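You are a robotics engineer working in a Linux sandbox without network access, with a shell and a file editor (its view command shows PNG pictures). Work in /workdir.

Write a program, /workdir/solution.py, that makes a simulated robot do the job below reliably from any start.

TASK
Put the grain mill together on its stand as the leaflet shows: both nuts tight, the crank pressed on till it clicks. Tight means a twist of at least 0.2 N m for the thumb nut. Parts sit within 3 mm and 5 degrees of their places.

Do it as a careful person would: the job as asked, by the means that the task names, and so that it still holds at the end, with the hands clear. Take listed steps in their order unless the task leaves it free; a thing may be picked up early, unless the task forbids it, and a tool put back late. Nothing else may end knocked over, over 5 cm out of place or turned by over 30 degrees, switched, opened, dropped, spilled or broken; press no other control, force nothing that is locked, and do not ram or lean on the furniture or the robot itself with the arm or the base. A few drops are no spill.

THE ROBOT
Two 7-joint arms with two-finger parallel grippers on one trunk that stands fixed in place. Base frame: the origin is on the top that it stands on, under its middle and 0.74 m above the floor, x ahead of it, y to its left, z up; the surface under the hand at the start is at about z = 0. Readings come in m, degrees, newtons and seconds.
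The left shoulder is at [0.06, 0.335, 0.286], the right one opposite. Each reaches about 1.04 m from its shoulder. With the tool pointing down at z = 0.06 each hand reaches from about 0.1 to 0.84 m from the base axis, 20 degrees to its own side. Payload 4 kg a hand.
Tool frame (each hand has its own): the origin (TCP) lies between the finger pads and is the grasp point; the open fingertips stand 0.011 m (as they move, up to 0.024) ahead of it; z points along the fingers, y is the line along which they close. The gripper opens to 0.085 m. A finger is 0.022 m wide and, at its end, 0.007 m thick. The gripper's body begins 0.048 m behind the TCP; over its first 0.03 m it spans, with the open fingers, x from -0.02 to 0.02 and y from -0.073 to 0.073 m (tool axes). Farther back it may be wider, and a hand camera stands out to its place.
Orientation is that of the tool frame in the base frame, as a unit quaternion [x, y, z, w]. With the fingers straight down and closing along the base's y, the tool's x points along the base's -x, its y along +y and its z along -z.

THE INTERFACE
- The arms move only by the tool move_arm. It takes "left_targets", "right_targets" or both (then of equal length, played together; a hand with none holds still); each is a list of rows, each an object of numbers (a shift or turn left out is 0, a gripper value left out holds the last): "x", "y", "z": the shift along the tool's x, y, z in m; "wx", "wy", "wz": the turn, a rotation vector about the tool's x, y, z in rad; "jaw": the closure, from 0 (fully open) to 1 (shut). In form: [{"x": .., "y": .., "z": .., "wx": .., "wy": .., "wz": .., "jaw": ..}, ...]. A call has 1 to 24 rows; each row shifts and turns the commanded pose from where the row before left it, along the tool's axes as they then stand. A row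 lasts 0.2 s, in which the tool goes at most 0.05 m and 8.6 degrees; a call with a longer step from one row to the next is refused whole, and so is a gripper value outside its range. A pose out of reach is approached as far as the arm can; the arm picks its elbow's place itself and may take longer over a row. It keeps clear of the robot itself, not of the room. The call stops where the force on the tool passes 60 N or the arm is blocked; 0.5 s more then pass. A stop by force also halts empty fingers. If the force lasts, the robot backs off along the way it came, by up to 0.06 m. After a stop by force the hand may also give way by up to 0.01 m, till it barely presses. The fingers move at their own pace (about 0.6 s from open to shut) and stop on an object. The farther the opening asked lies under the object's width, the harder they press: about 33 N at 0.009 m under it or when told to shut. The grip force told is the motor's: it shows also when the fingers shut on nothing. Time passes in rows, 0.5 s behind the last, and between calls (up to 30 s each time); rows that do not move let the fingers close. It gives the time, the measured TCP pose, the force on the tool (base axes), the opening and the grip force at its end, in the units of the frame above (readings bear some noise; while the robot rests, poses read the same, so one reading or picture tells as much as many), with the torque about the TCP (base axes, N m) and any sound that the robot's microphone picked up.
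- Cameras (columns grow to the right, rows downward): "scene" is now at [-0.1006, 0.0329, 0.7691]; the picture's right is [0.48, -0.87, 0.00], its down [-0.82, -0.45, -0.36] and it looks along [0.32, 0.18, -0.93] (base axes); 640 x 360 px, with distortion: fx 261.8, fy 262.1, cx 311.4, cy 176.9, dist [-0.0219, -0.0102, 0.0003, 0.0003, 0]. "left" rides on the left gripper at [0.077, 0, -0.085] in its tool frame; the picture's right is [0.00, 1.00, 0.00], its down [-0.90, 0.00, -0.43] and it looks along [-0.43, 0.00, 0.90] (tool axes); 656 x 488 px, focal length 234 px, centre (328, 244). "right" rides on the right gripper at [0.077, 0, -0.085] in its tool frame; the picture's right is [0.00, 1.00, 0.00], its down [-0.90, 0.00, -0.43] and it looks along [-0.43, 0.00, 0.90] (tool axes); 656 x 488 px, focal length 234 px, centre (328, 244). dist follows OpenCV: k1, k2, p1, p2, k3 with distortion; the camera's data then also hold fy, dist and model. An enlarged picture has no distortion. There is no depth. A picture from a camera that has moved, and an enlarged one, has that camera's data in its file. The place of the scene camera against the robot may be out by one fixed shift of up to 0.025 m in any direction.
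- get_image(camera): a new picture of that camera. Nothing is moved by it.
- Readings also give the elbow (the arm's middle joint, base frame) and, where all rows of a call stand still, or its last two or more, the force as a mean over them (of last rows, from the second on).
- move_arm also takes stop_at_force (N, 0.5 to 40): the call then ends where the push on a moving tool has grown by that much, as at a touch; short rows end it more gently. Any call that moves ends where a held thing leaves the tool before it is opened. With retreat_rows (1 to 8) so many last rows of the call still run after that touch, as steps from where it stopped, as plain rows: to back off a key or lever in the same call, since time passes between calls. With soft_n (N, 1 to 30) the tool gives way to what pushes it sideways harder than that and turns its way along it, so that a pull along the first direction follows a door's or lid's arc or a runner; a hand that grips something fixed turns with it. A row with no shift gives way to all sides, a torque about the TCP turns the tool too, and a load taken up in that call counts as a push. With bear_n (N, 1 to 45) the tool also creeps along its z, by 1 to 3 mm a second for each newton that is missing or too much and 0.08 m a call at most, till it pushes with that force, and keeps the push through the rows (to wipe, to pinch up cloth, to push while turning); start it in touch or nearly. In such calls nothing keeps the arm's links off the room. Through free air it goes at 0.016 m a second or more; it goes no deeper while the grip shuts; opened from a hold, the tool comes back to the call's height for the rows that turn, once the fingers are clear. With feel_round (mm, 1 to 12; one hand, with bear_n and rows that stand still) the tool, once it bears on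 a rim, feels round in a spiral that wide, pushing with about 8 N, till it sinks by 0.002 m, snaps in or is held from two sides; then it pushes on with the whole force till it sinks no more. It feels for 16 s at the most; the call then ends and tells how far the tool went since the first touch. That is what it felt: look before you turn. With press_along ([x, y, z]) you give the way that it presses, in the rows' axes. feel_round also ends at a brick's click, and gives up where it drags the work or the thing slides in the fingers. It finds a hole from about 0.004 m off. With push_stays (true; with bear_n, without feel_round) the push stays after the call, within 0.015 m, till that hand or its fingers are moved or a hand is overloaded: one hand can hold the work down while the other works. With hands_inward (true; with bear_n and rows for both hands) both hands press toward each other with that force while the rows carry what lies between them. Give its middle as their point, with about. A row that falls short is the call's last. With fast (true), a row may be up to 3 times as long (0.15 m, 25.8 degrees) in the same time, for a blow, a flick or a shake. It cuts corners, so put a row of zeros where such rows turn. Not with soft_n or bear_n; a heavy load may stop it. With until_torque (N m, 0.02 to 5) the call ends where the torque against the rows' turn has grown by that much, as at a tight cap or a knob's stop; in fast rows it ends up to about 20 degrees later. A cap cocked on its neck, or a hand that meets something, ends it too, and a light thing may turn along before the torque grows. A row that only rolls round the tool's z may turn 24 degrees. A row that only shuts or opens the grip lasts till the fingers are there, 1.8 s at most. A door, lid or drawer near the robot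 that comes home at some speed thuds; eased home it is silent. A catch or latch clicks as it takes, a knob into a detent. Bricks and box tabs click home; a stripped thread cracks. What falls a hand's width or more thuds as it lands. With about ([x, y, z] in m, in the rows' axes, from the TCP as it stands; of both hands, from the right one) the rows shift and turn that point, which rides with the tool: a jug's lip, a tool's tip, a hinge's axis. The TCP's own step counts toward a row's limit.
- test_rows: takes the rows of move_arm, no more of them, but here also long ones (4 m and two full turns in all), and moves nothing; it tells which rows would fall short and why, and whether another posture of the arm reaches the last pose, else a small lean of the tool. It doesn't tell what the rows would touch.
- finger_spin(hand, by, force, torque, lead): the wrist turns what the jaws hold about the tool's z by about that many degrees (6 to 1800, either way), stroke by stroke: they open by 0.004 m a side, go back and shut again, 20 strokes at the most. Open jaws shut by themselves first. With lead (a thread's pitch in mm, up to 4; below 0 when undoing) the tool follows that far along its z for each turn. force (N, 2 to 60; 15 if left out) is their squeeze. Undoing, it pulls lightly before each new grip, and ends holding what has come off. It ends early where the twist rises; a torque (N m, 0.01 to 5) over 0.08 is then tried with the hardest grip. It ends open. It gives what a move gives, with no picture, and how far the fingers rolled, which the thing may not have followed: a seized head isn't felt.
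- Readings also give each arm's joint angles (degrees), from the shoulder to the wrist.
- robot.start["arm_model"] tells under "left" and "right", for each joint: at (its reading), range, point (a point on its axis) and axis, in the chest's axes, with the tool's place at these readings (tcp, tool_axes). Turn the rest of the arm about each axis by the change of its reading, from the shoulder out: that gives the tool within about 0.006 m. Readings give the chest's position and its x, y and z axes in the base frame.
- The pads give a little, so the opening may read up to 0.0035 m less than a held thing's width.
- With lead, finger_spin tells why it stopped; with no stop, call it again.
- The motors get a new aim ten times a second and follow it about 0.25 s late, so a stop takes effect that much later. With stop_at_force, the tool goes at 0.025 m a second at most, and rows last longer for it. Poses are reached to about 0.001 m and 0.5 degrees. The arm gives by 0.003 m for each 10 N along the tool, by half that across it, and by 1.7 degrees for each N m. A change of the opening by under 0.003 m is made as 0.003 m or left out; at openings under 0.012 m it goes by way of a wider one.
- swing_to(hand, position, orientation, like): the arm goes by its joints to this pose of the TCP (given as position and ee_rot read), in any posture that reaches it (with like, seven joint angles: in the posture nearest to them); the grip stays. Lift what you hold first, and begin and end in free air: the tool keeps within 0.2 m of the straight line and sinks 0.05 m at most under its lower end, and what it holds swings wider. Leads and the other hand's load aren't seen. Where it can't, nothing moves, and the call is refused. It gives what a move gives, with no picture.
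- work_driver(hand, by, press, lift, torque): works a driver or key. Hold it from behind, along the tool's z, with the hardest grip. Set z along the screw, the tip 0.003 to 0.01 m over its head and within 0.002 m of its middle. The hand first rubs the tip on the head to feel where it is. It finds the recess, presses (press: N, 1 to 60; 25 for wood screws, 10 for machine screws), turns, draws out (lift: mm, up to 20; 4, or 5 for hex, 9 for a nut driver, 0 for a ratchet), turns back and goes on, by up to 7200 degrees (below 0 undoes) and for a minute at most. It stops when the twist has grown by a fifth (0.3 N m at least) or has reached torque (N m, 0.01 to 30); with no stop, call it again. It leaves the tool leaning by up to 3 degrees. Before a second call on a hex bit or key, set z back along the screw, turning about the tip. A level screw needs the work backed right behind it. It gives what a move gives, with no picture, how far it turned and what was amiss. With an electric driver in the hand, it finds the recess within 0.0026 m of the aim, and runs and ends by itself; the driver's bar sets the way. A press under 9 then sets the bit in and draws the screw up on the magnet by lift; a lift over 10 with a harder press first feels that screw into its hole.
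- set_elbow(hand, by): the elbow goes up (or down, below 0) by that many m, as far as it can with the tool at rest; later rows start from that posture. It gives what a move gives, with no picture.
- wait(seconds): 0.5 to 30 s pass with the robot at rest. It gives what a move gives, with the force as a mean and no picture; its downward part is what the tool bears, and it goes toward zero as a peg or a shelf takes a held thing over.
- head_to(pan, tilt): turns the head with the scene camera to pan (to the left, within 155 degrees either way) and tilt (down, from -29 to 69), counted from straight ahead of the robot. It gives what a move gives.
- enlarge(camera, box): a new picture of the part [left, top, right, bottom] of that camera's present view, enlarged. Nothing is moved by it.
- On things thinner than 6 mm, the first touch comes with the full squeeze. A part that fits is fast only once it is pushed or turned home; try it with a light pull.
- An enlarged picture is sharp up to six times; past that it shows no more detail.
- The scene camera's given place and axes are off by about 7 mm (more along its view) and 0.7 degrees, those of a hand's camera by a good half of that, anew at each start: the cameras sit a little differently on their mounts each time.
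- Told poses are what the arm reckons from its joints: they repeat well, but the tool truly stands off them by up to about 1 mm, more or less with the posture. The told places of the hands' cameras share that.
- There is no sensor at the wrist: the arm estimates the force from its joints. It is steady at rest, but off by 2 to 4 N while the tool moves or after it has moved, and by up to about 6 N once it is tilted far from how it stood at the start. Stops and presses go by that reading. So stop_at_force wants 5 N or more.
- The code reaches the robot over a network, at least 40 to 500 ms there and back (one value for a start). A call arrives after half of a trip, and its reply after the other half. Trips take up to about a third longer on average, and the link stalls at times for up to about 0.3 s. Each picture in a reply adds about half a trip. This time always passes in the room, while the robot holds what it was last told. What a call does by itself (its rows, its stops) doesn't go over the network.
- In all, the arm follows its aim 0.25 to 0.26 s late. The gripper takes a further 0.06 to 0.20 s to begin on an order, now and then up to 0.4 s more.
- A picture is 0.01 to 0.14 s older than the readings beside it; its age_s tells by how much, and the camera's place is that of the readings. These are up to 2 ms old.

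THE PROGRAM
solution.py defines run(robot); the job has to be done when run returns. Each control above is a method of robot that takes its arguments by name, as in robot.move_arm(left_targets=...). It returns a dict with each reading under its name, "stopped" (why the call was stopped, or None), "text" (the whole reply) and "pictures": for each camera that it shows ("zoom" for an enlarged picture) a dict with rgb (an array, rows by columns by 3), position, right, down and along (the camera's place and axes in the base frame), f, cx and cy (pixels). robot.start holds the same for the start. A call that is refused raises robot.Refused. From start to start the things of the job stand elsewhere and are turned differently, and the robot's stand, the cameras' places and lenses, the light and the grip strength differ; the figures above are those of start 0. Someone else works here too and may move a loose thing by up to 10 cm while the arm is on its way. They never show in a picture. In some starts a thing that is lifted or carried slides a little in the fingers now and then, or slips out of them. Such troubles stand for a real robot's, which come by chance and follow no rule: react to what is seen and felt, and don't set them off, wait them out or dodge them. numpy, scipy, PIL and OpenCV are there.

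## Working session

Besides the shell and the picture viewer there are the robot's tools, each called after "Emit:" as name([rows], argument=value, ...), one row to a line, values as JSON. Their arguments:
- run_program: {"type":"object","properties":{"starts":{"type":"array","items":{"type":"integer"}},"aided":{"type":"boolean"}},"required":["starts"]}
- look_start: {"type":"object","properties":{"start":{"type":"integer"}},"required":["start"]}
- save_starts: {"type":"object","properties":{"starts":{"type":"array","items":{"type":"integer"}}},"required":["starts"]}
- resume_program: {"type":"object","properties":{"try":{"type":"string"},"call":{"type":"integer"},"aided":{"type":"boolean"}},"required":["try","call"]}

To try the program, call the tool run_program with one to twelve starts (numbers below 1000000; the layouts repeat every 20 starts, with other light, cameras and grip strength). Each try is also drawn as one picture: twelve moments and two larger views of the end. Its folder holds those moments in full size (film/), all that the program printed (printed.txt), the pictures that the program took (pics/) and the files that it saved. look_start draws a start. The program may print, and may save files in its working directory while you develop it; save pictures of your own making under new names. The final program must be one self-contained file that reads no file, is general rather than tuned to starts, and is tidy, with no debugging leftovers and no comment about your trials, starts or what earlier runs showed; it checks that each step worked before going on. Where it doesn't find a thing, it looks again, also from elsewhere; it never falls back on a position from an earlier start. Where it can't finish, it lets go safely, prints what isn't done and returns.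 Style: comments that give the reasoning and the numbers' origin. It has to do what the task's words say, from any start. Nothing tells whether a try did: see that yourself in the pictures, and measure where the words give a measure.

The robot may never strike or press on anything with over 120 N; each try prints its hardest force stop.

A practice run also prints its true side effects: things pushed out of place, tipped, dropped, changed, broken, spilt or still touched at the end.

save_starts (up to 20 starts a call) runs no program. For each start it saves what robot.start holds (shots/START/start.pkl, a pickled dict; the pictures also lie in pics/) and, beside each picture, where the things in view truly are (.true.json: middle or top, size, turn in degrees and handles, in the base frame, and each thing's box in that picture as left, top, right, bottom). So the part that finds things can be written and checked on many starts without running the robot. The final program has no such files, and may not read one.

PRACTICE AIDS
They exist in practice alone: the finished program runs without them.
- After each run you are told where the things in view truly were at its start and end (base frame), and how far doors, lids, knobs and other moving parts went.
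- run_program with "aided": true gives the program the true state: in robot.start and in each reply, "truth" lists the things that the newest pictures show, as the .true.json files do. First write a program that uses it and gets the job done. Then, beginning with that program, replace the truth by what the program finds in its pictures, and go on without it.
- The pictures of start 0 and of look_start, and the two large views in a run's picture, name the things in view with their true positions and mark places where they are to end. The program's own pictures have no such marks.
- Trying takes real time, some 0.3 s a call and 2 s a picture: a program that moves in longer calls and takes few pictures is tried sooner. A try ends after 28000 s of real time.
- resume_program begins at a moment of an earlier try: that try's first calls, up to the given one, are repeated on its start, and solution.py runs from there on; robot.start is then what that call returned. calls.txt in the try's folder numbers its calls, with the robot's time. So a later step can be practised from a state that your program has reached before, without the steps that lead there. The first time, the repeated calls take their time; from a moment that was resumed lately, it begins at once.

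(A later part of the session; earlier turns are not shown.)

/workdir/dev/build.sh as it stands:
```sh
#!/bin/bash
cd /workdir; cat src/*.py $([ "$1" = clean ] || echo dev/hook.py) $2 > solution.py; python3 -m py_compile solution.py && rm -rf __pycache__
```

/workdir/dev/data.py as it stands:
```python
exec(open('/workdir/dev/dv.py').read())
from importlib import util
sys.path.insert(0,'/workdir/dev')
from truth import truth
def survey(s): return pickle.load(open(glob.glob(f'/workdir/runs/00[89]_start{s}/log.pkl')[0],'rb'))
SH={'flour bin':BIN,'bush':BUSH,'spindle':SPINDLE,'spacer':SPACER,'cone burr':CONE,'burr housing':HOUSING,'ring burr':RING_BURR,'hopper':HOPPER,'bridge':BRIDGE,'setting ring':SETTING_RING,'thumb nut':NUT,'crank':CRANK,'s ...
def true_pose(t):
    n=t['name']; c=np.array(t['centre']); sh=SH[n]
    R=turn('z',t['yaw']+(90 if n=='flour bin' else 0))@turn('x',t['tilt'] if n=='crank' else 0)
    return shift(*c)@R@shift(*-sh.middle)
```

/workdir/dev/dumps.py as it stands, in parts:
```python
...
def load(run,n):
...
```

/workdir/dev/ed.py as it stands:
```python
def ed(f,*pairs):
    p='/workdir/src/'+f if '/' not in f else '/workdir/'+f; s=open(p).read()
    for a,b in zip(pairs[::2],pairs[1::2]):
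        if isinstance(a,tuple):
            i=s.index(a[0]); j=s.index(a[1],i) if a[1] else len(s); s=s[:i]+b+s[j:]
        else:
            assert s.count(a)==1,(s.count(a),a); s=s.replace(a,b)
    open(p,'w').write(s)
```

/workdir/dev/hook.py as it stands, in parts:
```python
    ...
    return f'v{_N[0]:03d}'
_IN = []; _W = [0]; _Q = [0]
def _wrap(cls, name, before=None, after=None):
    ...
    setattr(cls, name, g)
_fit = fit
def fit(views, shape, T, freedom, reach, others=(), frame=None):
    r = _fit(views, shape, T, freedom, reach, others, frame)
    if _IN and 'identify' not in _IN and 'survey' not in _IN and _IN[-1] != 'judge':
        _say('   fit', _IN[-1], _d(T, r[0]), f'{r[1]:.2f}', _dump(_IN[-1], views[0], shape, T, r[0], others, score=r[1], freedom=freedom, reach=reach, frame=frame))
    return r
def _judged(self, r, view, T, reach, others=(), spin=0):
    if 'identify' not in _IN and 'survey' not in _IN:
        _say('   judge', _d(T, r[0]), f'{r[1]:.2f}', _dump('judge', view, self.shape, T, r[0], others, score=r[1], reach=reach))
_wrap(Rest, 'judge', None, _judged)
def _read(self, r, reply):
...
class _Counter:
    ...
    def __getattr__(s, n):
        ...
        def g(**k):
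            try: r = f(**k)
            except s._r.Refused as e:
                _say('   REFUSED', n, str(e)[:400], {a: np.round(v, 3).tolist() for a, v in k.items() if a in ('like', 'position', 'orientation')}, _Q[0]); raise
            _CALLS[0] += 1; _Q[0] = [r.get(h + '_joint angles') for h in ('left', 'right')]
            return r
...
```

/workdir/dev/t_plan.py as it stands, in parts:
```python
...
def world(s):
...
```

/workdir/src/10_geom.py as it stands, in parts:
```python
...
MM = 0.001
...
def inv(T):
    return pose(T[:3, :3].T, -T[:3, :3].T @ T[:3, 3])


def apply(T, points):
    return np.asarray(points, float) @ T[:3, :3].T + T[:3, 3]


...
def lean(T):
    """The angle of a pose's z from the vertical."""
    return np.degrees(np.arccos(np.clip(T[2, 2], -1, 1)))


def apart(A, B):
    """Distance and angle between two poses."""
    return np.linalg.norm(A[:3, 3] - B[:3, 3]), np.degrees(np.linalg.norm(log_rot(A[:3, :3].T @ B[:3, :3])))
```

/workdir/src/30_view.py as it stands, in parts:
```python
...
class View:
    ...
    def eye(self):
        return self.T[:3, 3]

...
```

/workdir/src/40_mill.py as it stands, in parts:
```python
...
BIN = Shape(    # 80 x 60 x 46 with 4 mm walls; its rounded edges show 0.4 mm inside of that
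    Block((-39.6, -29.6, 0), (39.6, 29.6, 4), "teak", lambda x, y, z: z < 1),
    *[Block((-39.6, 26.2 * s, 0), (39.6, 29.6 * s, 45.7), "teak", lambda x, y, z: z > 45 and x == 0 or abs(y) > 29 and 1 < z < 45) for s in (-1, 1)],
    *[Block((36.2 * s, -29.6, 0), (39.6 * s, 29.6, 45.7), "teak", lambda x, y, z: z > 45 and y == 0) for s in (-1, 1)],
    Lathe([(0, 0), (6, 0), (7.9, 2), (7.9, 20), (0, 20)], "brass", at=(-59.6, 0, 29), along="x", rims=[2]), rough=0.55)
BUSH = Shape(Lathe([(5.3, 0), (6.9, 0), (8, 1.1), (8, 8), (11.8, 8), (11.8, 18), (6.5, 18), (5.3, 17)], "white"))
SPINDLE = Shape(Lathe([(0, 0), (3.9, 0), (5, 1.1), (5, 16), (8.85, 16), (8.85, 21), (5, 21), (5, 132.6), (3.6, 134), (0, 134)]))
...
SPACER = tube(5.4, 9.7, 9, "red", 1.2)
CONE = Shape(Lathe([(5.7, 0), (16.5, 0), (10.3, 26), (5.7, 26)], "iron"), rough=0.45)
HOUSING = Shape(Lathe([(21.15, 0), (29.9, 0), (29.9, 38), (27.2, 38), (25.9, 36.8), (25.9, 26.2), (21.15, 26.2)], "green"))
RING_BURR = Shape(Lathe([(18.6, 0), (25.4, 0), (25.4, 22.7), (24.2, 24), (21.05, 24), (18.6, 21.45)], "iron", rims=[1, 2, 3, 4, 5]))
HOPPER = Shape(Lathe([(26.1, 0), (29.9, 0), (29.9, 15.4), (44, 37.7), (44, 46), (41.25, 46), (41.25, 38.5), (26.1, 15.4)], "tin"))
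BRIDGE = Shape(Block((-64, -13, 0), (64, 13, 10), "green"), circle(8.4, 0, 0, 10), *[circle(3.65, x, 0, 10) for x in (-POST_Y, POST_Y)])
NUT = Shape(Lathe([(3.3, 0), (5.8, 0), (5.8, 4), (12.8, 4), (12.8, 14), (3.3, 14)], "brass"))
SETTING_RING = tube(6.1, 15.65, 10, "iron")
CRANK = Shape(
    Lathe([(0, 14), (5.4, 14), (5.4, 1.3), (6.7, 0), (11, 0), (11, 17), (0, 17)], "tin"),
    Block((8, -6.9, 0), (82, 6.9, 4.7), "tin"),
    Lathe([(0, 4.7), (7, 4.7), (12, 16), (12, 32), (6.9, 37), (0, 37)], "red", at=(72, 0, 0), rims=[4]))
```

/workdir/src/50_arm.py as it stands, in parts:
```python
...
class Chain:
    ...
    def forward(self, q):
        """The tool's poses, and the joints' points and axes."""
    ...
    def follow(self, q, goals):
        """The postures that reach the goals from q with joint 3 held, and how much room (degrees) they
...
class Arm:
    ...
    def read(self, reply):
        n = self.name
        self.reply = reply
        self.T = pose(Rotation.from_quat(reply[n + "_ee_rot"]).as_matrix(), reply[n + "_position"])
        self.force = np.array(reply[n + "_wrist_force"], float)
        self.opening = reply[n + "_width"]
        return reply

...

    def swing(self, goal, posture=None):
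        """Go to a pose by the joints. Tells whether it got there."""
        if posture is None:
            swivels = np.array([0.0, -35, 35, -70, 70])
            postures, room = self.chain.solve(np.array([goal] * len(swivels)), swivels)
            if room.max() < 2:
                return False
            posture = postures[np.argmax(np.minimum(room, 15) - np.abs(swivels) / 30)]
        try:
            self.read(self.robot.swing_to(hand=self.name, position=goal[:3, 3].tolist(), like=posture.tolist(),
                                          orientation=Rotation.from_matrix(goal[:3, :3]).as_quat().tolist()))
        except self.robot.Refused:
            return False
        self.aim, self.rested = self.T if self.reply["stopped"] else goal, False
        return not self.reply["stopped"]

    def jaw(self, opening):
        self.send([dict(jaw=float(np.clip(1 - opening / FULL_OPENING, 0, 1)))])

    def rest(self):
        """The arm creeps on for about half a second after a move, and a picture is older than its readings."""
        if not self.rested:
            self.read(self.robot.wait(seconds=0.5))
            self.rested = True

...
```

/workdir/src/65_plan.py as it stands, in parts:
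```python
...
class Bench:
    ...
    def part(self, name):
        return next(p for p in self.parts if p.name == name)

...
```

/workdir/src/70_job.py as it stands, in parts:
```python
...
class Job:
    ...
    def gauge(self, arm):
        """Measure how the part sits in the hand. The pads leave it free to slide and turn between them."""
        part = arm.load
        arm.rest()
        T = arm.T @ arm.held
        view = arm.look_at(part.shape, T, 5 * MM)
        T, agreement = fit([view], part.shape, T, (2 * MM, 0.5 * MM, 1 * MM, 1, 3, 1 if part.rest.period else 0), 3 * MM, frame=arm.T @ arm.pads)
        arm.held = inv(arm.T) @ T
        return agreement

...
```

```bash
cd /workdir && export OMP_NUM_THREADS=1 && cat > /tmp/a.py <<'E'
exec(open('/workdir/dev/t_plan.py').read().split("if __name__")[0])
B=world(0); a=B.arms[1]
q0=np.array([14.0, 27.3, -36.6, 97.0, -22.4, 85.4, 125.9]); q1=np.array([76.546, 17.716, 0.0, 105.424, 53.835, 58.475, -107.079])
T,P,A=a.chain.forward(np.linspace(q0,q1,9))
np.set_printoptions(precision=3,suppress=True,linewidth=200)
for t,p in zip(T,P): print(t[:3,3],t[:3,2],t[:3,0],'wrist',p[5],'elbow',p[3])
E
python3 /tmp/a.py
```

```text
[ 0.179 -0.019  0.296] [-0.698  0.12  -0.706] [-0.694  0.125  0.709] wrist [ 0.395 -0.056  0.514] elbow [ 0.246 -0.291  0.662]
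[ 0.192 -0.037  0.256] [-0.564 -0.023 -0.825] [-0.69   0.561  0.456] wrist [ 0.367 -0.03   0.511] elbow [ 0.231 -0.268  0.665]
[ 0.216 -0.052  0.228] [-0.393 -0.144 -0.908] [-0.529  0.843  0.095] wrist [ 0.338 -0.008  0.509] elbow [ 0.215 -0.249  0.669]
[ 0.247 -0.06   0.213] [-0.194 -0.23  -0.954] [-0.209  0.959 -0.189] wrist [0.307 0.011 0.508] elbow [ 0.196 -0.233  0.672]
[ 0.281 -0.059  0.21 ] [ 0.018 -0.273 -0.962] [ 0.188  0.946 -0.265] wrist [0.275 0.026 0.507] elbow [ 0.176 -0.221  0.675]
[ 0.314 -0.046  0.218] [ 0.228 -0.269 -0.936] [ 0.538  0.836 -0.109] wrist [0.244 0.037 0.508] elbow [ 0.155 -0.212  0.678]
[ 0.342 -0.023  0.237] [ 0.42  -0.218 -0.881] [0.743 0.64  0.196] wrist [0.212 0.045 0.51 ] elbow [ 0.135 -0.207  0.681]
[0.361 0.01  0.263] [ 0.584 -0.127 -0.802] [0.782 0.354 0.513] wrist [0.18  0.049 0.512] elbow [ 0.114 -0.205  0.684]
[0.369 0.05  0.296] [ 0.707 -0.002 -0.707] [ 0.707 -0.002  0.707] wrist [0.15  0.051 0.515] elbow [ 0.095 -0.207  0.687]
```

```bash
cd /workdir && cat dev/truth.py dev/data.py; python3 - <<'E'
import json,glob
f=sorted(glob.glob('/workdir/shots/0/pics/*.true.json'))[0]
d=json.load(open(f)); print(type(d)); 
for t in (d if isinstance(d,list) else d['things'])[:4]: print(t)
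E
sed -n '/== lower bush/,/== burr hous/p' runs/014_start1/dev.txt | grep -v judge | cut -c1-150; sed -n '/== lower bush/,/== spindle/p' runs/014_start0/dev.txt | grep -v judge | cut -c1-150
```

```text
import json,glob,numpy as np
def truth(s):
    out={}
    for f in sorted(glob.glob(f'/workdir/shots/{s}/pics/*.true.json')):
        for t in json.load(open(f))['things']:
            out[(t['name'],tuple(t['centre']))]=t
    return list(out.values())
if __name__=='__main__':
    for s in range(20):
        T=truth(s); L=[t for t in T if 'leaflet' in t['name']]
        l=L[0] if L else None
        ys=[t['centre'][1] for t in T if 'leaflet' not in t['name']]; xs=[t['centre'][0] for t in T if 'leaflet' not in t['name']]
        g=lambda n:[(t['yaw'],t['tilt']) for t in T if t['name']==n]
        print(s,len(T),l and (l['centre'][:2],l['yaw']),'x',min(xs),max(xs),'y',min(ys),max(ys),'bin',g('flour bin'),'bridge',g('bridge'),'crank',g('crank'))
exec(open('/workdir/dev/dv.py').read())
from importlib import util
sys.path.insert(0,'/workdir/dev')
from truth import truth
def survey(s): return pickle.load(open(glob.glob(f'/workdir/runs/00[89]_start{s}/log.pkl')[0],'rb'))
SH={'flour bin':BIN,'bush':BUSH,'spindle':SPINDLE,'spacer':SPACER,'cone burr':CONE,'burr housing':HOUSING,'ring burr':RING_BURR,'hopper':HOPPER,'bridge':BRIDGE,'setting ring':SETTING_RING,'thumb nut':NUT,'crank':CRANK,'spindle holder':HOLDER}
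def true_pose(t):
    n=t['name']; c=np.array(t['centre']); sh=SH[n]
    R=turn('z',t['yaw']+(90 if n=='flour bin' else 0))@turn('x',t['tilt'] if n=='crank' else 0)
    return shift(*c)@R@shift(*-sh.middle)
<class 'dict'>
{'name': 'flour bin', 'centre': [0.141, 0.197, 0.023], 'size': [0.06, 0.1, 0.046], 'yaw': -94.0, 'tilt': 0, 'foot_top_z': [0.0, 0.046], 'box': [300, 0, 348, 20]}
{'name': 'bush', 'centre': [0.184, -0.13, 0.009], 'size': [0.024, 0.023, 0.018], 'yaw': -147.0, 'tilt': 0, 'foot_top_z': [0.0, 0.018], 'box': [72, 0, 100, 19]}
{'name': 'spindle', 'centre': [0.428, -0.196, 0.081], 'size': [0.018, 0.018, 0.134], 'yaw': -81.0, 'tilt': 0, 'foot_top_z': [0.014, 0.148], 'box': [15, 184, 105, 213]}
{'name': 'spacer', 'centre': [0.243, 0.024, 0.005], 'size': [0.02, 0.019, 0.009], 'yaw': 146.0, 'tilt': 0, 'foot_top_z': [0.0, 0.009], 'box': [203, 53, 219, 71]}
[ 97   302] == lower bush
[ 97   302]  route left tilt 0 pick 0.6 place 1.3 
[114   340]  taken, opening 23.5
[118   343]    fit gauge [ 0.4 -0.5 -0.1] [-0.4 -0.6  0. ] 0.46 v008
[123   352]    fit gauge [-0.   0.2 -0.2] [ 0.4 -0.4 -0. ] 0.45 v009
[124   352]    fit sight_stand [ 1.1 -0.4 -0.5] [0.  0.  0.1] 0.73 v010
[128   356]      moved: off goal [ 0.  -0.4  0.3] F [-0.3  0.2  1.5] 
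[129   358]      moved: off goal [ 0.1 -0.4  2.1] F [-0.1 -0.8  4.2] 
[129   358]  lowered to -0.9
[132   362] == spindle
[132   362]  route right tilt 0 pick 0.6 place 1.0 
[138   379]    fit spot [-0. -0. -0.] [-0.1  0.2  0. ] 0.72 v012
[141   383]    fit spot [-0. -0.  0.] [-0.1  0.1 -0. ] 0.78 v014
[148   393]  taken, opening 9.9
[152   396]    fit gauge [-0.7  0.7  0.5] [0.1 0.  0. ] 0.70 v015
[157   405]    fit gauge [ 0.8 -0.6  0.5] [-0.2  0.   0. ] 0.61 v016
[158   405]    fit sight_stand [-0.4 -0.1 -0.2] [-0. -0. -0.] 0.78 v017
[162   410]      moved: off goal [0.4 0.4 0.4] F [-0.2 -1.2 -0.5] 
[163   412]      moved: off goal [0.5 0.9 1.8] F [-0.2 -0.5  1.2] 
[163   412]  lowered to -1.2
[166   416] == spacer
[166   416]  route right tilt 40 pick 1.4 place 2.3 
[181   440]  taken, opening 19.7
[185   444]    fit gauge [-0.1  0.1  2.7] [ 0.4  0.4 -0. ] 0.57 v020
[189   447]    fit gauge [-0.5  0.3  0.3] [ 0.2  0.4 -0. ] 0.58 v021
[190   447]    fit sight_stand [ 0.   0.  -0.9] [0.  0.  0.1] 0.68 v022
[191   447]    fit sight_guide [0.3 0.8 0.2] [ 0.   0.1 -0. ] 0.80 v023
[194   452]      moved: off goal [ 0.  -0.1 -1. ] F [-1.7  0.4  0.3] 
[195   455]      moved: off goal [ 0.7 -1.4 -0.8] F [-3.4  1.1 -0.2] 
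[196   457]      moved: off goal [-0.7 -1.5 -0.6] F [-2.1  1.7  0.7] 
[197   459]    stop: stopped in row 5 (right hand): the force on the tool changed by as much as  | F [-2.6  0.8  1.4] z 115.5 {}
[197   459]      moved: off goal [-0.4 -0.9  5.3] F [-2.6  0.8  1.4] STOP
[197   459]  lowered to 2.3
[198   469]    stop: stopped in row 10 (right hand): it sank and bears again, or is held from tw | F [-2.2  0.9 -0.4] z 114.9 {'the right tool went si
[198   469]  pressed (20,) {'feel_round': 3} z 114.9 [-2.2  0.9 -0.4]
[201   473] == cone burr
[201   473]  route right tilt 45 pick 0.9 place 1.7 
[216   492]  taken, opening 33.7
[220   496]    fit gauge [-0.5  0.2  0.9] [-0.1  1.4  0. ] 0.39 v026
[224   499]    fit gauge [ 1.  -0.1  0.4] [ 0.3 -2.3  0. ] 0.44 v027
[225   499]    fit sight_stand [ 0.1  0.2 -0.9] [-0. -0. -0.] 0.66 v028
[226   499]    fit sight_guide [-0.1  0.6  0.2] [-0.6  0.1  0. ] 0.71 v029
[230   504]      moved: off goal [-0.1 -0.1 -0.5] F [-1.8  1.3 -0.2] 
[231   507]      moved: off goal [-0.7 -0.2 -0.8] F [-2.5  1.4 -1. ] 
[232   510]      moved: off goal [-0.2 -0.5 -0.9] F [-0.6  2.9 -1.4] 
[233   512]    stop: stopped in row 4 (right hand): the force on the tool changed by as much as  | F [-1.1  1.9  0.7] z 123.2 {}
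[233   512]      moved: off goal [ 0.2 -0.3  3.4] F [-1.1  1.9  0.7] STOP
[233   512]  lowered to 0.4
[236   516] == burr housing
[ 97   291] == lower bush
[ 97   291]  route left tilt 0 pick 0.5 place 1.3 
[114   321]  taken, opening 23.2
[118   325]    fit gauge [-0.6  0.5 -0.8] [-0.3 -0.8  0. ] 0.49 v008
[123   334]    fit gauge [-0.2  0.3 -0.2] [ 1.2  2.1 -0. ] 0.41 v009
[124   334]    fit sight_stand [ 1.1 -0.4 -0.9] [-0. -0.  0.] 0.69 v010
[128   338]      moved: off goal [-0.1 -0.3  0.5] F [-1.3 -1.2  0.4] 
[129   340]    stop: stopped in row 4 (left hand): the force on the tool changed by as much as w | F [ 0.2 -1.1  0.4] z 102.9 {}
[129   340]      moved: off goal [-0.1 -0.3  5.4] F [ 0.2 -1.1  0.4] STOP
[129   340]  lowered to 2.4
[130   356]    stop: stopped in row 10 (left hand): it sank and bears again, or is held from two | F [-0.7  0.8  1.6] z 99.3 {'the left tool went sinc
[130   356]  pressed (20,) {'feel_round': 3} z 99.3 [-0.7  0.8  1.6]
[133   361] == spindle
```

```bash
cd /workdir && export OMP_NUM_THREADS=1 && python3 - <<'E'
import sys; sys.path.insert(0,'dev')
from ed import ed
ed('50_arm.py','''        self.opening = reply[n + "_width"]
''','''        self.opening, self.posture = reply[n + "_width"], np.array(reply[n + "_joint angles"], float)
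''',
'def swing(self, goal, posture=None):','def swing(self, goal, posture=None, halvings=2):',
'''        except self.robot.Refused:
            return False
''','''        except self.robot.Refused:
            # Where a leaning tool turns far round, the joints' way sags too much. Raise its middle.
            middle = (self.posture + posture)[None] / 2
            via = self.chain.forward(middle)[0]
            via[0, 2, 3] = max(via[0, 2, 3], min(self.T[2, 3], goal[2, 3]))
            middle, room = self.chain.follow(middle, via)
            return bool(halvings and room[0] > 0 and self.swing(via[0], middle[0], halvings - 1) and self.swing(goal, posture, halvings - 1))
''')
ed('70_job.py','''        T, agreement = fit([view], part.shape, T, (2 * MM, 0.5 * MM, 1 * MM, 1, 3, 1 if part.rest.period else 0), 3 * MM, frame=arm.T @ arm.pads)
        arm.held = inv(arm.T) @ T
''','''        spin = 1 if part.rest.period else 0
        turned, better = fit([view], part.shape, T, (2 * MM, 0.5 * MM, 2 * MM, 0, 5, spin), 4 * MM, frame=arm.T @ arm.pads)
        T, agreement = fit([view], part.shape, T, (2 * MM, 0.5 * MM, 2 * MM, 0, 0, spin), 4 * MM, frame=arm.T @ arm.pads)
        arm.held = inv(arm.T) @ (turned if apart(turned, T)[1] > 4 and better > agreement + 0.05 else T)
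''')
ed('dev/hook.py','''            _CALLS[0] += 1; _Q[0]''','''            if r.get('truth'): _TRUTH[0] = r['truth'] if isinstance(r['truth'], list) else r['truth']['things']
            _CALLS[0] += 1; _Q[0]''','_Q = [0]','_Q = [0]; _TRUTH = [[]]',
'''_fit = fit
''','''_NAMES = {'flour bin': BIN, 'bush': BUSH, 'spindle': SPINDLE, 'spacer': SPACER, 'cone burr': CONE, 'burr housing': HOUSING, 'ring burr': RING_BURR, 'hopper': HOPPER,
          'bridge': BRIDGE, 'setting ring': SETTING_RING, 'thumb nut': NUT, 'crank': CRANK}
def _true(shape, T):
    m = apply(T, shape.middle + (0.01 * np.eye(3)[0] if shape is BIN else 0) * 0)
    c = [t for t in _TRUTH[0] if _NAMES.get(t['name']) is shape]
    if not c: return ''
    t = min(c, key=lambda t: np.linalg.norm(m - t['centre']))
    return f" err {(m - t['centre']) / MM} lean {lean(T):.1f} true {t['tilt']} yaw {t['yaw']:.0f}"
_fit = fit
''', '''freedom=freedom, reach=reach, frame=frame))''','''freedom=freedom, reach=reach, frame=frame), _true(shape, r[0]))''',
'''score=r[1], reach=reach))
_wrap(Rest''','''score=r[1], reach=reach), _true(self.shape, r[0]))
_wrap(Rest''')
E
dev/build.sh
```

```text
(no output)
```

Emit:
run_program(starts=[0,2,3,4,5,6], aided=true)

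```text
start 0: the program did not end by itself; ended at 202 s after 58 calls; force stops 0; side effects: none; picture: runs/016_start0/film.png
truly, at the start (base frame, m): flour bin middle [0.141, 0.197, 0.023], turned -94.0 degrees; bush middle [0.184, -0.13, 0.009], turned -147.0 degrees; spindle middle [0.428, -0.196, 0.081], turned -81.0 degrees; spacer middle [0.243, 0.024, 0.005], turned 146.0 degrees; cone burr middle [0.466, 0.107, 0.013], turned 19.0 degrees; burr housing middle [0.306, 0.397, 0.019], turned 127.0 degrees; ring burr middle [0.168, -0.016, 0.012], turned 163.0 degrees; hopper middle [0.433, 0.307, 0.023], turned -106.0 degrees; bridge middle [0.296, 0.163, 0.005], turned -6.0 degrees; bush middle [0.107, -0.155, 0.009], turned -170.0 degrees; setting ring middle [0.315, -0.223, 0.005], turned 7.0 degrees; thumb nut middle [0.477, 0.028, 0.007], turned -168.0 degrees; thumb nut middle [0.244, -0.126, 0.007], turned 91.0 degrees; crank middle [0.429, -0.084, 0.012], turned -120.0 degrees; spindle holder middle [0.428, -0.196, 0.015], turned -81.0 degrees; grain mill leaflet middle [0.613, 0.031, 0.133], turned -89.0 degrees
truly, at the end (base frame, m): flour bin middle [0.141, 0.197, 0.023], turned -94.0 degrees; bush middle [0.184, -0.13, 0.009], turned -147.0 degrees; spindle middle [0.428, -0.196, 0.081], turned -81.0 degrees; spacer middle [0.243, 0.024, 0.005], turned 146.0 degrees; cone burr middle [0.466, 0.107, 0.013], turned 19.0 degrees; burr housing middle [0.306, 0.397, 0.019], turned 127.0 degrees; ring burr middle [0.168, -0.016, 0.012], turned 163.0 degrees; hopper middle [0.433, 0.307, 0.023], turned -106.0 degrees; bridge middle [0.296, 0.163, 0.005], turned -6.0 degrees; bush middle [0.107, -0.155, 0.009], turned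 -170.0 degrees; setting ring middle [0.315, -0.223, 0.005], turned 7.0 degrees; thumb nut middle [0.477, 0.028, 0.007], turned -168.0 degrees; thumb nut middle [0.244, -0.126, 0.007], turned 91.0 degrees; crank middle [0.429, -0.084, 0.012], turned -120.0 degrees; grain mill leaflet middle [0.613, 0.031, 0.133], turned -89.0 degrees; sieve frame middle [0.265, -0.505, 0.02], turned -90.0 degrees

start 2: the program ran to its end; ended at 1353 s after 514 calls; force stops 0; side effects: none; picture: runs/016_start2/film.png
truly, at the start (base frame, m): flour bin middle [0.176, 0.142, 0.023], turned 177.0 degrees; bush middle [0.159, 0.046, 0.009], turned -176.0 degrees; spindle middle [0.343, -0.112, 0.081], turned -81.0 degrees; spacer middle [0.277, -0.051, 0.005], turned -144.0 degrees; cone burr middle [0.34, 0.02, 0.013], turned -100.0 degrees; burr housing middle [0.22, 0.298, 0.019], turned 25.0 degrees; ring burr middle [0.221, -0.17, 0.012], turned 15.0 degrees; hopper middle [0.255, 0.482, 0.023], turned 81.0 degrees; bridge middle [0.508, 0.442, 0.005], turned -120.0 degrees; bush middle [0.484, -0.177, 0.009], turned 121.0 degrees; setting ring middle [0.342, -0.041, 0.005], turned 170.0 degrees; thumb nut middle [0.402, 0.28, 0.007], turned -36.0 degrees; thumb nut middle [0.223, 0.043, 0.007], turned -44.0 degrees; crank middle [0.427, -0.001, 0.012], turned -62.0 degrees; grain mill leaflet middle [0.611, 0.108, 0.133], turned -94.0 degrees; spindle holder middle [0.343, -0.112, 0.015], turned -81.0 degrees
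truly, at the end (base frame, m): flour bin middle [0.37, 0.15, 0.033], turned -90.0 degrees; bush middle [0.159, 0.046, 0.009], turned -176.0 degrees; spindle middle [0.38, 0.15, 0.135], turned -3.0 degrees; spacer middle [0.38, 0.151, 0.094], turned -84.0 degrees; cone burr middle [0.38, 0.15, 0.111], turned 119.0 degrees; burr housing middle [0.38, 0.15, 0.093], turned -85.0 degrees; ring burr middle [0.38, 0.15, 0.112], turned -155.0 degrees; hopper middle [0.381, 0.15, 0.135], turned 4.0 degrees; bridge middle [0.38, 0.151, 0.164], turned 90.0 degrees; bush middle [0.38, 0.15, 0.075], turned 164.0 degrees; setting ring middle [0.342, -0.041, 0.005], turned 170.0 degrees; thumb nut middle [0.402, 0.28, 0.007], turned -36.0 degrees; thumb nut middle [0.38, 0.202, 0.175], turned 172.0 degrees; crank middle [0.427, -0.001, 0.012], turned -62.0 degrees; long bolt middle [0.265, 0.595, 0.083], turned -90.0 degrees; long bolt middle [0.31, 0.595, 0.083], turned -90.0 degrees
bin pushed to [ 0.6 -1.1 -0.2] True
0.1707165414140333 clock: 949.9
left_position: [0.2597, 0.5903, 0.3596]
left_ee_rot: [-0.001, 1.0, 0.001, -0.001]
left_wrist_force: [3.4, 0.1, 0.5]
left_mean force: [3.43, 0.09, 0.43]
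left_torque: [0.08, 0.3, -0.03]
left_width: 0.0315
left_grasp_force: 0.1
left_joint angles: [-43.7, 1.9, 9.4, 94.9, -0.2, 83.2, -127.0] ['stopped', 'text', 'clock', 'chest position', 'chest axes', 'head pan, tilt', 'fingers rolled', 'strokes', 'truth', 'pictures']
0.16834010787422798 clock: 1021.3
left_position: [0.2597, 0.5903, 0.3596]
left_ee_rot: [-0.001, 1.0, 0.001, -0.001]
left_wrist_force: [3.4, 0.3, 0.3]
left_mean force: [3.36, 0.25, 0.25]
left_torque: [0.04, 0.3, -0.05]
left_width: 0.0315
left_grasp_force: 0.0
left_joint angles: [-43.6, 1.9, 9.4, 94.9, -0.2, 83.2, -127.0 ['stopped', 'text', 'clock', 'chest position', 'chest axes', 'head pan, tilt', 'fingers rolled', 'strokes', 'truth', 'pictures']
0.16780692917038106 clock: 1093.0
left_position: [0.2597, 0.5903, 0.3596]
left_ee_rot: [-0.001, 1.0, 0.001, -0.001]
left_wrist_force: [3.7, 0.2, 0.5]
left_mean force: [3.67, 0.2, 0.48]
left_torque: [0.05, 0.33, -0.05]
left_width: 0.0315
left_grasp_force: 0.1
left_joint angles: [-43.6, 1.9, 9.4, 94.9, -0.2, 83.2, -127.0 ['stopped', 'text', 'clock', 'chest position', 'chest axes', 'head pan, tilt', 'fingers rolled', 'strokes', 'truth', 'pictures']
Trying anew: the right thumb nut wasn't where it had been seen.
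Trying anew: the right thumb nut wasn't where it had been seen.
Trying anew: the right thumb nut wasn't where it had been seen.
Trying anew: the right thumb nut wasn't where it had been seen.
Trying anew: the right thumb nut wasn't where it had been seen.
Trying anew: the right thumb nut wasn't where it had been seen.
Not done: the right thumb nut isn't on.

start 3: the program ran to its end; ended at 1357 s after 584 calls; force stops 0; side effects: none; picture: runs/016_start3/film.png
truly, at the start (base frame, m): flour bin middle [0.165, 0.212, 0.023], turned -99.0 degrees; bush middle [0.332, 0.16, 0.009], turned -37.0 degrees; spindle middle [0.426, -0.158, 0.081], turned -94.0 degrees; spacer middle [0.22, 0.035, 0.005], turned 121.0 degrees; cone burr middle [0.138, -0.053, 0.013], turned 36.0 degrees; burr housing middle [0.196, 0.307, 0.019], turned 111.0 degrees; ring burr middle [0.397, -0.283, 0.012], turned 179.0 degrees; hopper middle [0.351, 0.366, 0.023], turned 74.0 degrees; bridge middle [0.48, 0.215, 0.005], turned -90.0 degrees; bush middle [0.328, -0.304, 0.009], turned -177.0 degrees; setting ring middle [0.134, 0.045, 0.005], turned 27.0 degrees; thumb nut middle [0.356, 0.208, 0.007], turned 8.0 degrees; thumb nut middle [0.288, 0.222, 0.007], turned 49.0 degrees; crank middle [0.235, -0.139, 0.012], turned 12.0 degrees; spindle holder middle [0.426, -0.158, 0.015], turned -94.0 degrees; grain mill leaflet middle [0.614, 0.093, 0.133], turned -89.0 degrees
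truly, at the end (base frame, m): flour bin middle [0.37, 0.051, 0.033], turned -90.0 degrees; bush middle [0.38, 0.05, 0.075], turned -57.0 degrees; spindle middle [0.38, 0.05, 0.135], turned -64.0 degrees; spacer middle [0.38, 0.05, 0.094], turned 128.0 degrees; cone burr middle [0.38, 0.05, 0.111], turned -153.0 degrees; burr housing middle [0.38, 0.051, 0.093], turned 1.0 degrees; ring burr middle [0.381, 0.051, 0.112], turned -82.0 degrees; hopper middle [0.381, 0.051, 0.135], turned -86.0 degrees; bridge middle [0.38, 0.051, 0.163], turned -90.0 degrees; bush middle [0.38, 0.05, 0.169], turned -140.0 degrees; setting ring middle [0.134, 0.045, 0.005], turned 27.0 degrees; thumb nut middle [0.467, 0.193, 0.007], turned -84.0 degrees; thumb nut middle [0.393, 0.047, 0.134], turned 9.0 degrees; crank middle [0.235, -0.139, 0.012], turned 12.0 degrees; long bolt middle [0.265, 0.495, 0.083], turned -90.0 degrees; long bolt middle [0.31, 0.495, 0.083], turned -90.0 degrees
bin pushed to [-1.  -0.3  0.6] True
0.17580401698565193 clock: 797.6
left_position: [0.2598, 0.5901, 0.3601]
left_ee_rot: [0.0, 1.0, -0.002, 0.001]
left_wrist_force: [0.2, 1.3, 1.7]
left_mean force: [0.22, 1.39, 1.63]
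left_torque: [0.05, 0.03, 0.06]
left_width: 0.0315
left_grasp_force: 0.0
left_joint angles: [-44.0, 2.0, 9.3, 94.7, -0.5, 83.4, -126.6]
le ['stopped', 'text', 'clock', 'chest position', 'chest axes', 'head pan, tilt', 'heard', 'fingers rolled', 'strokes', 'truth', 'pictures']
0.1767758903350911 clock: 855.8
left_position: [0.2597, 0.5901, 0.3601]
left_ee_rot: [0.0, 1.0, -0.002, 0.001]
left_wrist_force: [0.3, 1.4, 1.7]
left_mean force: [0.33, 1.37, 1.59]
left_torque: [0.03, 0.0, 0.05]
left_width: 0.0315
left_grasp_force: 0.1
left_joint angles: [-44.0, 2.0, 9.3, 94.7, -0.5, 83.4, -126.6]
lef ['stopped', 'text', 'clock', 'chest position', 'chest axes', 'head pan, tilt', 'fingers rolled', 'strokes', 'truth', 'pictures']
Trying anew: the setting ring wasn't where it had been seen.
Trying anew: the setting ring wasn't where it had been seen.
Trying anew: the setting ring wasn't where it had been seen.
Trying anew: the setting ring wasn't where it had been seen.
Trying anew: the setting ring wasn't where it had been seen.
Trying anew: the setting ring wasn't where it had been seen.
Not done: the setting ring isn't on.

start 4: the program ran to its end; ended at 285 s after 88 calls; force stops 0; side effects: mill drawer is still touched; picture: runs/016_start4/film.png
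truly, at the start (base frame, m): flour bin middle [0.236, 0.209, 0.023], turned 7.0 degrees; bush middle [0.271, -0.301, 0.009], turned 134.0 degrees; spindle middle [0.408, -0.201, 0.081], turned -105.0 degrees; spacer middle [0.49, -0.203, 0.005], turned -7.0 degrees; cone burr middle [0.361, -0.096, 0.013], turned 124.0 degrees; burr housing middle [0.222, 0.05, 0.019], turned -94.0 degrees; ring burr middle [0.246, -0.119, 0.012], turned -65.0 degrees; hopper middle [0.356, 0.26, 0.023], turned -1.0 degrees; bridge middle [0.455, 0.21, 0.005], turned 89.0 degrees; bush middle [0.129, -0.227, 0.009], turned -59.0 degrees; setting ring middle [0.171, -0.077, 0.005], turned -152.0 degrees; thumb nut middle [0.074, 0.221, 0.007], turned -98.0 degrees; thumb nut middle [0.355, 0.16, 0.007], turned 163.0 degrees; crank middle [0.476, -0.002, 0.012], turned 99.0 degrees; grain mill leaflet middle [0.634, 0.05, 0.133], turned -90.0 degrees; spindle holder middle [0.408, -0.201, 0.015], turned -105.0 degrees
truly, at the end (base frame, m): flour bin middle [0.246, -0.59, 0.334], turned 90.0 degrees; bush middle [0.271, -0.301, 0.009], turned 134.0 degrees; spindle middle [0.408, -0.201, 0.081], turned -105.0 degrees; spacer middle [0.49, -0.203, 0.005], turned -7.0 degrees; cone burr middle [0.361, -0.096, 0.013], turned 124.0 degrees; burr housing middle [0.22, 0.05, 0.019], turned -94.0 degrees; ring burr middle [0.246, -0.119, 0.012], turned -65.0 degrees; hopper middle [0.356, 0.26, 0.023], turned -1.0 degrees; bridge middle [0.455, 0.21, 0.005], turned 89.0 degrees; bush middle [0.129, -0.227, 0.009], turned -59.0 degrees; setting ring middle [0.171, -0.077, 0.005], turned -152.0 degrees; thumb nut middle [0.074, 0.221, 0.007], turned -98.0 degrees; thumb nut middle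 [0.355, 0.16, 0.007], turned 163.0 degrees; crank middle [0.476, -0.002, 0.012], turned 99.0 degrees; long bolt middle [0.265, 0.495, 0.083], turned -90.0 degrees; long bolt middle [0.31, 0.495, 0.083], turned -90.0 degrees
Trying anew: the bin caught in its slot.
Not done: the bin caught in its slot.

start 5: the program ran to its end; ended at 1001 s after 449 calls; force stops 0; side effects: none; picture: runs/016_start5/film.png
truly, at the start (base frame, m): flour bin middle [0.09, 0.193, 0.023], turned 78.0 degrees; bush middle [0.458, 0.117, 0.009], turned -76.0 degrees; spindle middle [0.338, -0.248, 0.081], turned -58.0 degrees; spacer middle [0.205, 0.119, 0.005], turned -137.0 degrees; cone burr middle [0.271, -0.122, 0.013], turned -167.0 degrees; burr housing middle [0.31, 0.352, 0.019], turned 91.0 degrees; ring burr middle [0.2, 0.027, 0.012], turned -41.0 degrees; hopper middle [0.323, 0.203, 0.023], turned 11.0 degrees; bridge middle [0.4, 0.366, 0.005], turned -121.0 degrees; bush middle [0.246, -0.29, 0.009], turned -112.0 degrees; setting ring middle [0.143, -0.088, 0.005], turned 77.0 degrees; thumb nut middle [0.233, 0.307, 0.007], turned -56.0 degrees; thumb nut middle [0.452, -0.34, 0.007], turned 159.0 degrees; crank middle [0.443, -0.069, 0.012], turned 90.0 degrees; spindle holder middle [0.338, -0.248, 0.015], turned -58.0 degrees; grain mill leaflet middle [0.599, 0.129, 0.133], turned -89.0 degrees
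truly, at the end (base frame, m): flour bin middle [0.37, 0.05, 0.033], turned -90.0 degrees; bush middle [0.38, 0.05, 0.075], turned -115.0 degrees; spindle middle [0.38, 0.051, 0.135], turned -19.0 degrees; spacer middle [0.38, 0.051, 0.094], turned 83.0 degrees; cone burr middle [0.38, 0.051, 0.111], turned 36.0 degrees; burr housing middle [0.38, 0.051, 0.093], turned 51.0 degrees; ring burr middle [0.379, 0.051, 0.112], turned -12.0 degrees; hopper middle [0.379, 0.051, 0.135], turned 20.0 degrees; bridge middle [0.38, 0.05, 0.163], turned 90.0 degrees; bush middle [0.246, -0.29, 0.009], turned -112.0 degrees; setting ring middle [0.143, -0.088, 0.005], turned 77.0 degrees; thumb nut middle [0.487, 0.085, 0.007], turned -69.0 degrees; thumb nut middle [0.452, -0.34, 0.007], turned 159.0 degrees; crank middle [0.443, -0.069, 0.012], turned 90.0 degrees; long bolt middle [0.265, 0.495, 0.083], turned -90.0 degrees; long bolt middle [0.31, 0.495, 0.083], turned -90.0 degrees
bin pushed to [-0.   0.2  0.7] True
Trying anew: the spacer slipped out.
Trying anew: the bridge slipped out.
Trying anew: the left thumb nut slipped out.
Trying anew: no hand has room to take the left thumb nut.
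Trying anew: no hand has room to take the left thumb nut.
Trying anew: no hand has room to take the left thumb nut.
Trying anew: no hand has room to take the left thumb nut.
Trying anew: no hand has room to take the left thumb nut.
Not done: the left thumb nut isn't on.

start 6: the program ran to its end; ended at 745 s after 351 calls; force stops 0; side effects: none; picture: runs/016_start6/film.png
truly, at the start (base frame, m): flour bin middle [0.144, 0.007, 0.023], turned 46.0 degrees; bush middle [0.38, -0.163, 0.009], turned 17.0 degrees; spindle middle [0.408, -0.236, 0.081], turned -86.0 degrees; spacer middle [0.579, -0.22, 0.005], turned 125.0 degrees; cone burr middle [0.458, -0.004, 0.013], turned 151.0 degrees; burr housing middle [0.121, 0.182, 0.019], turned 176.0 degrees; ring burr middle [0.458, -0.1, 0.012], turned -52.0 degrees; hopper middle [0.254, 0.336, 0.023], turned 63.0 degrees; bridge middle [0.431, 0.273, 0.005], turned -61.0 degrees; bush middle [0.183, -0.287, 0.009], turned 57.0 degrees; setting ring middle [0.288, -0.086, 0.005], turned 70.0 degrees; thumb nut middle [0.328, 0.203, 0.007], turned 43.0 degrees; thumb nut middle [0.484, -0.245, 0.007], turned -36.0 degrees; crank middle [0.388, -0.307, 0.012], turned 178.0 degrees; grain mill leaflet middle [0.634, 0.05, 0.133], turned -90.0 degrees; sweeper middle [0.445, -0.412, 0.008], turned -90.0 degrees
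truly, at the end (base frame, m): flour bin middle [0.37, 0.05, 0.033], turned -90.0 degrees; bush middle [0.079, -0.002, 0.011], turned 29.0 degrees; spindle middle [0.264, 0.062, 0.015], turned -108.0 degrees; spacer middle [0.391, 0.032, 0.079], turned -76.0 degrees; cone burr middle [0.5, -0.092, 0.014], turned -21.0 degrees; burr housing middle [0.383, 0.05, 0.098], turned 27.0 degrees; ring burr middle [0.458, -0.1, 0.012], turned -52.0 degrees; hopper middle [0.254, 0.336, 0.023], turned 63.0 degrees; bridge middle [0.431, 0.273, 0.005], turned -61.0 degrees; bush middle [0.183, -0.287, 0.009], turned 57.0 degrees; setting ring middle [0.288, -0.086, 0.005], turned 70.0 degrees; thumb nut middle [0.328, 0.203, 0.007], turned 43.0 degrees; thumb nut middle [0.484, -0.245, 0.007], turned -36.0 degrees; crank middle [0.388, -0.307, 0.012], turned 178.0 degrees; long bolt middle [0.265, 0.495, 0.083], turned -90.0 degrees; long bolt middle [0.31, 0.495, 0.083], turned -90.0 degrees
bin pushed to [-0.7  0.2  1.1] True
Trying anew: the hand met something on its way to the ring burr.
Trying anew: the hand met something on its way to the ring burr.
Trying anew: the hand met something on its way to the ring burr.
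Trying anew: the hand met something on its way to the ring burr.
Trying anew: the hand met something on its way to the ring burr.
Trying anew: the hand met something on its way to the ring burr.
Not done: the ring burr isn't on.
```

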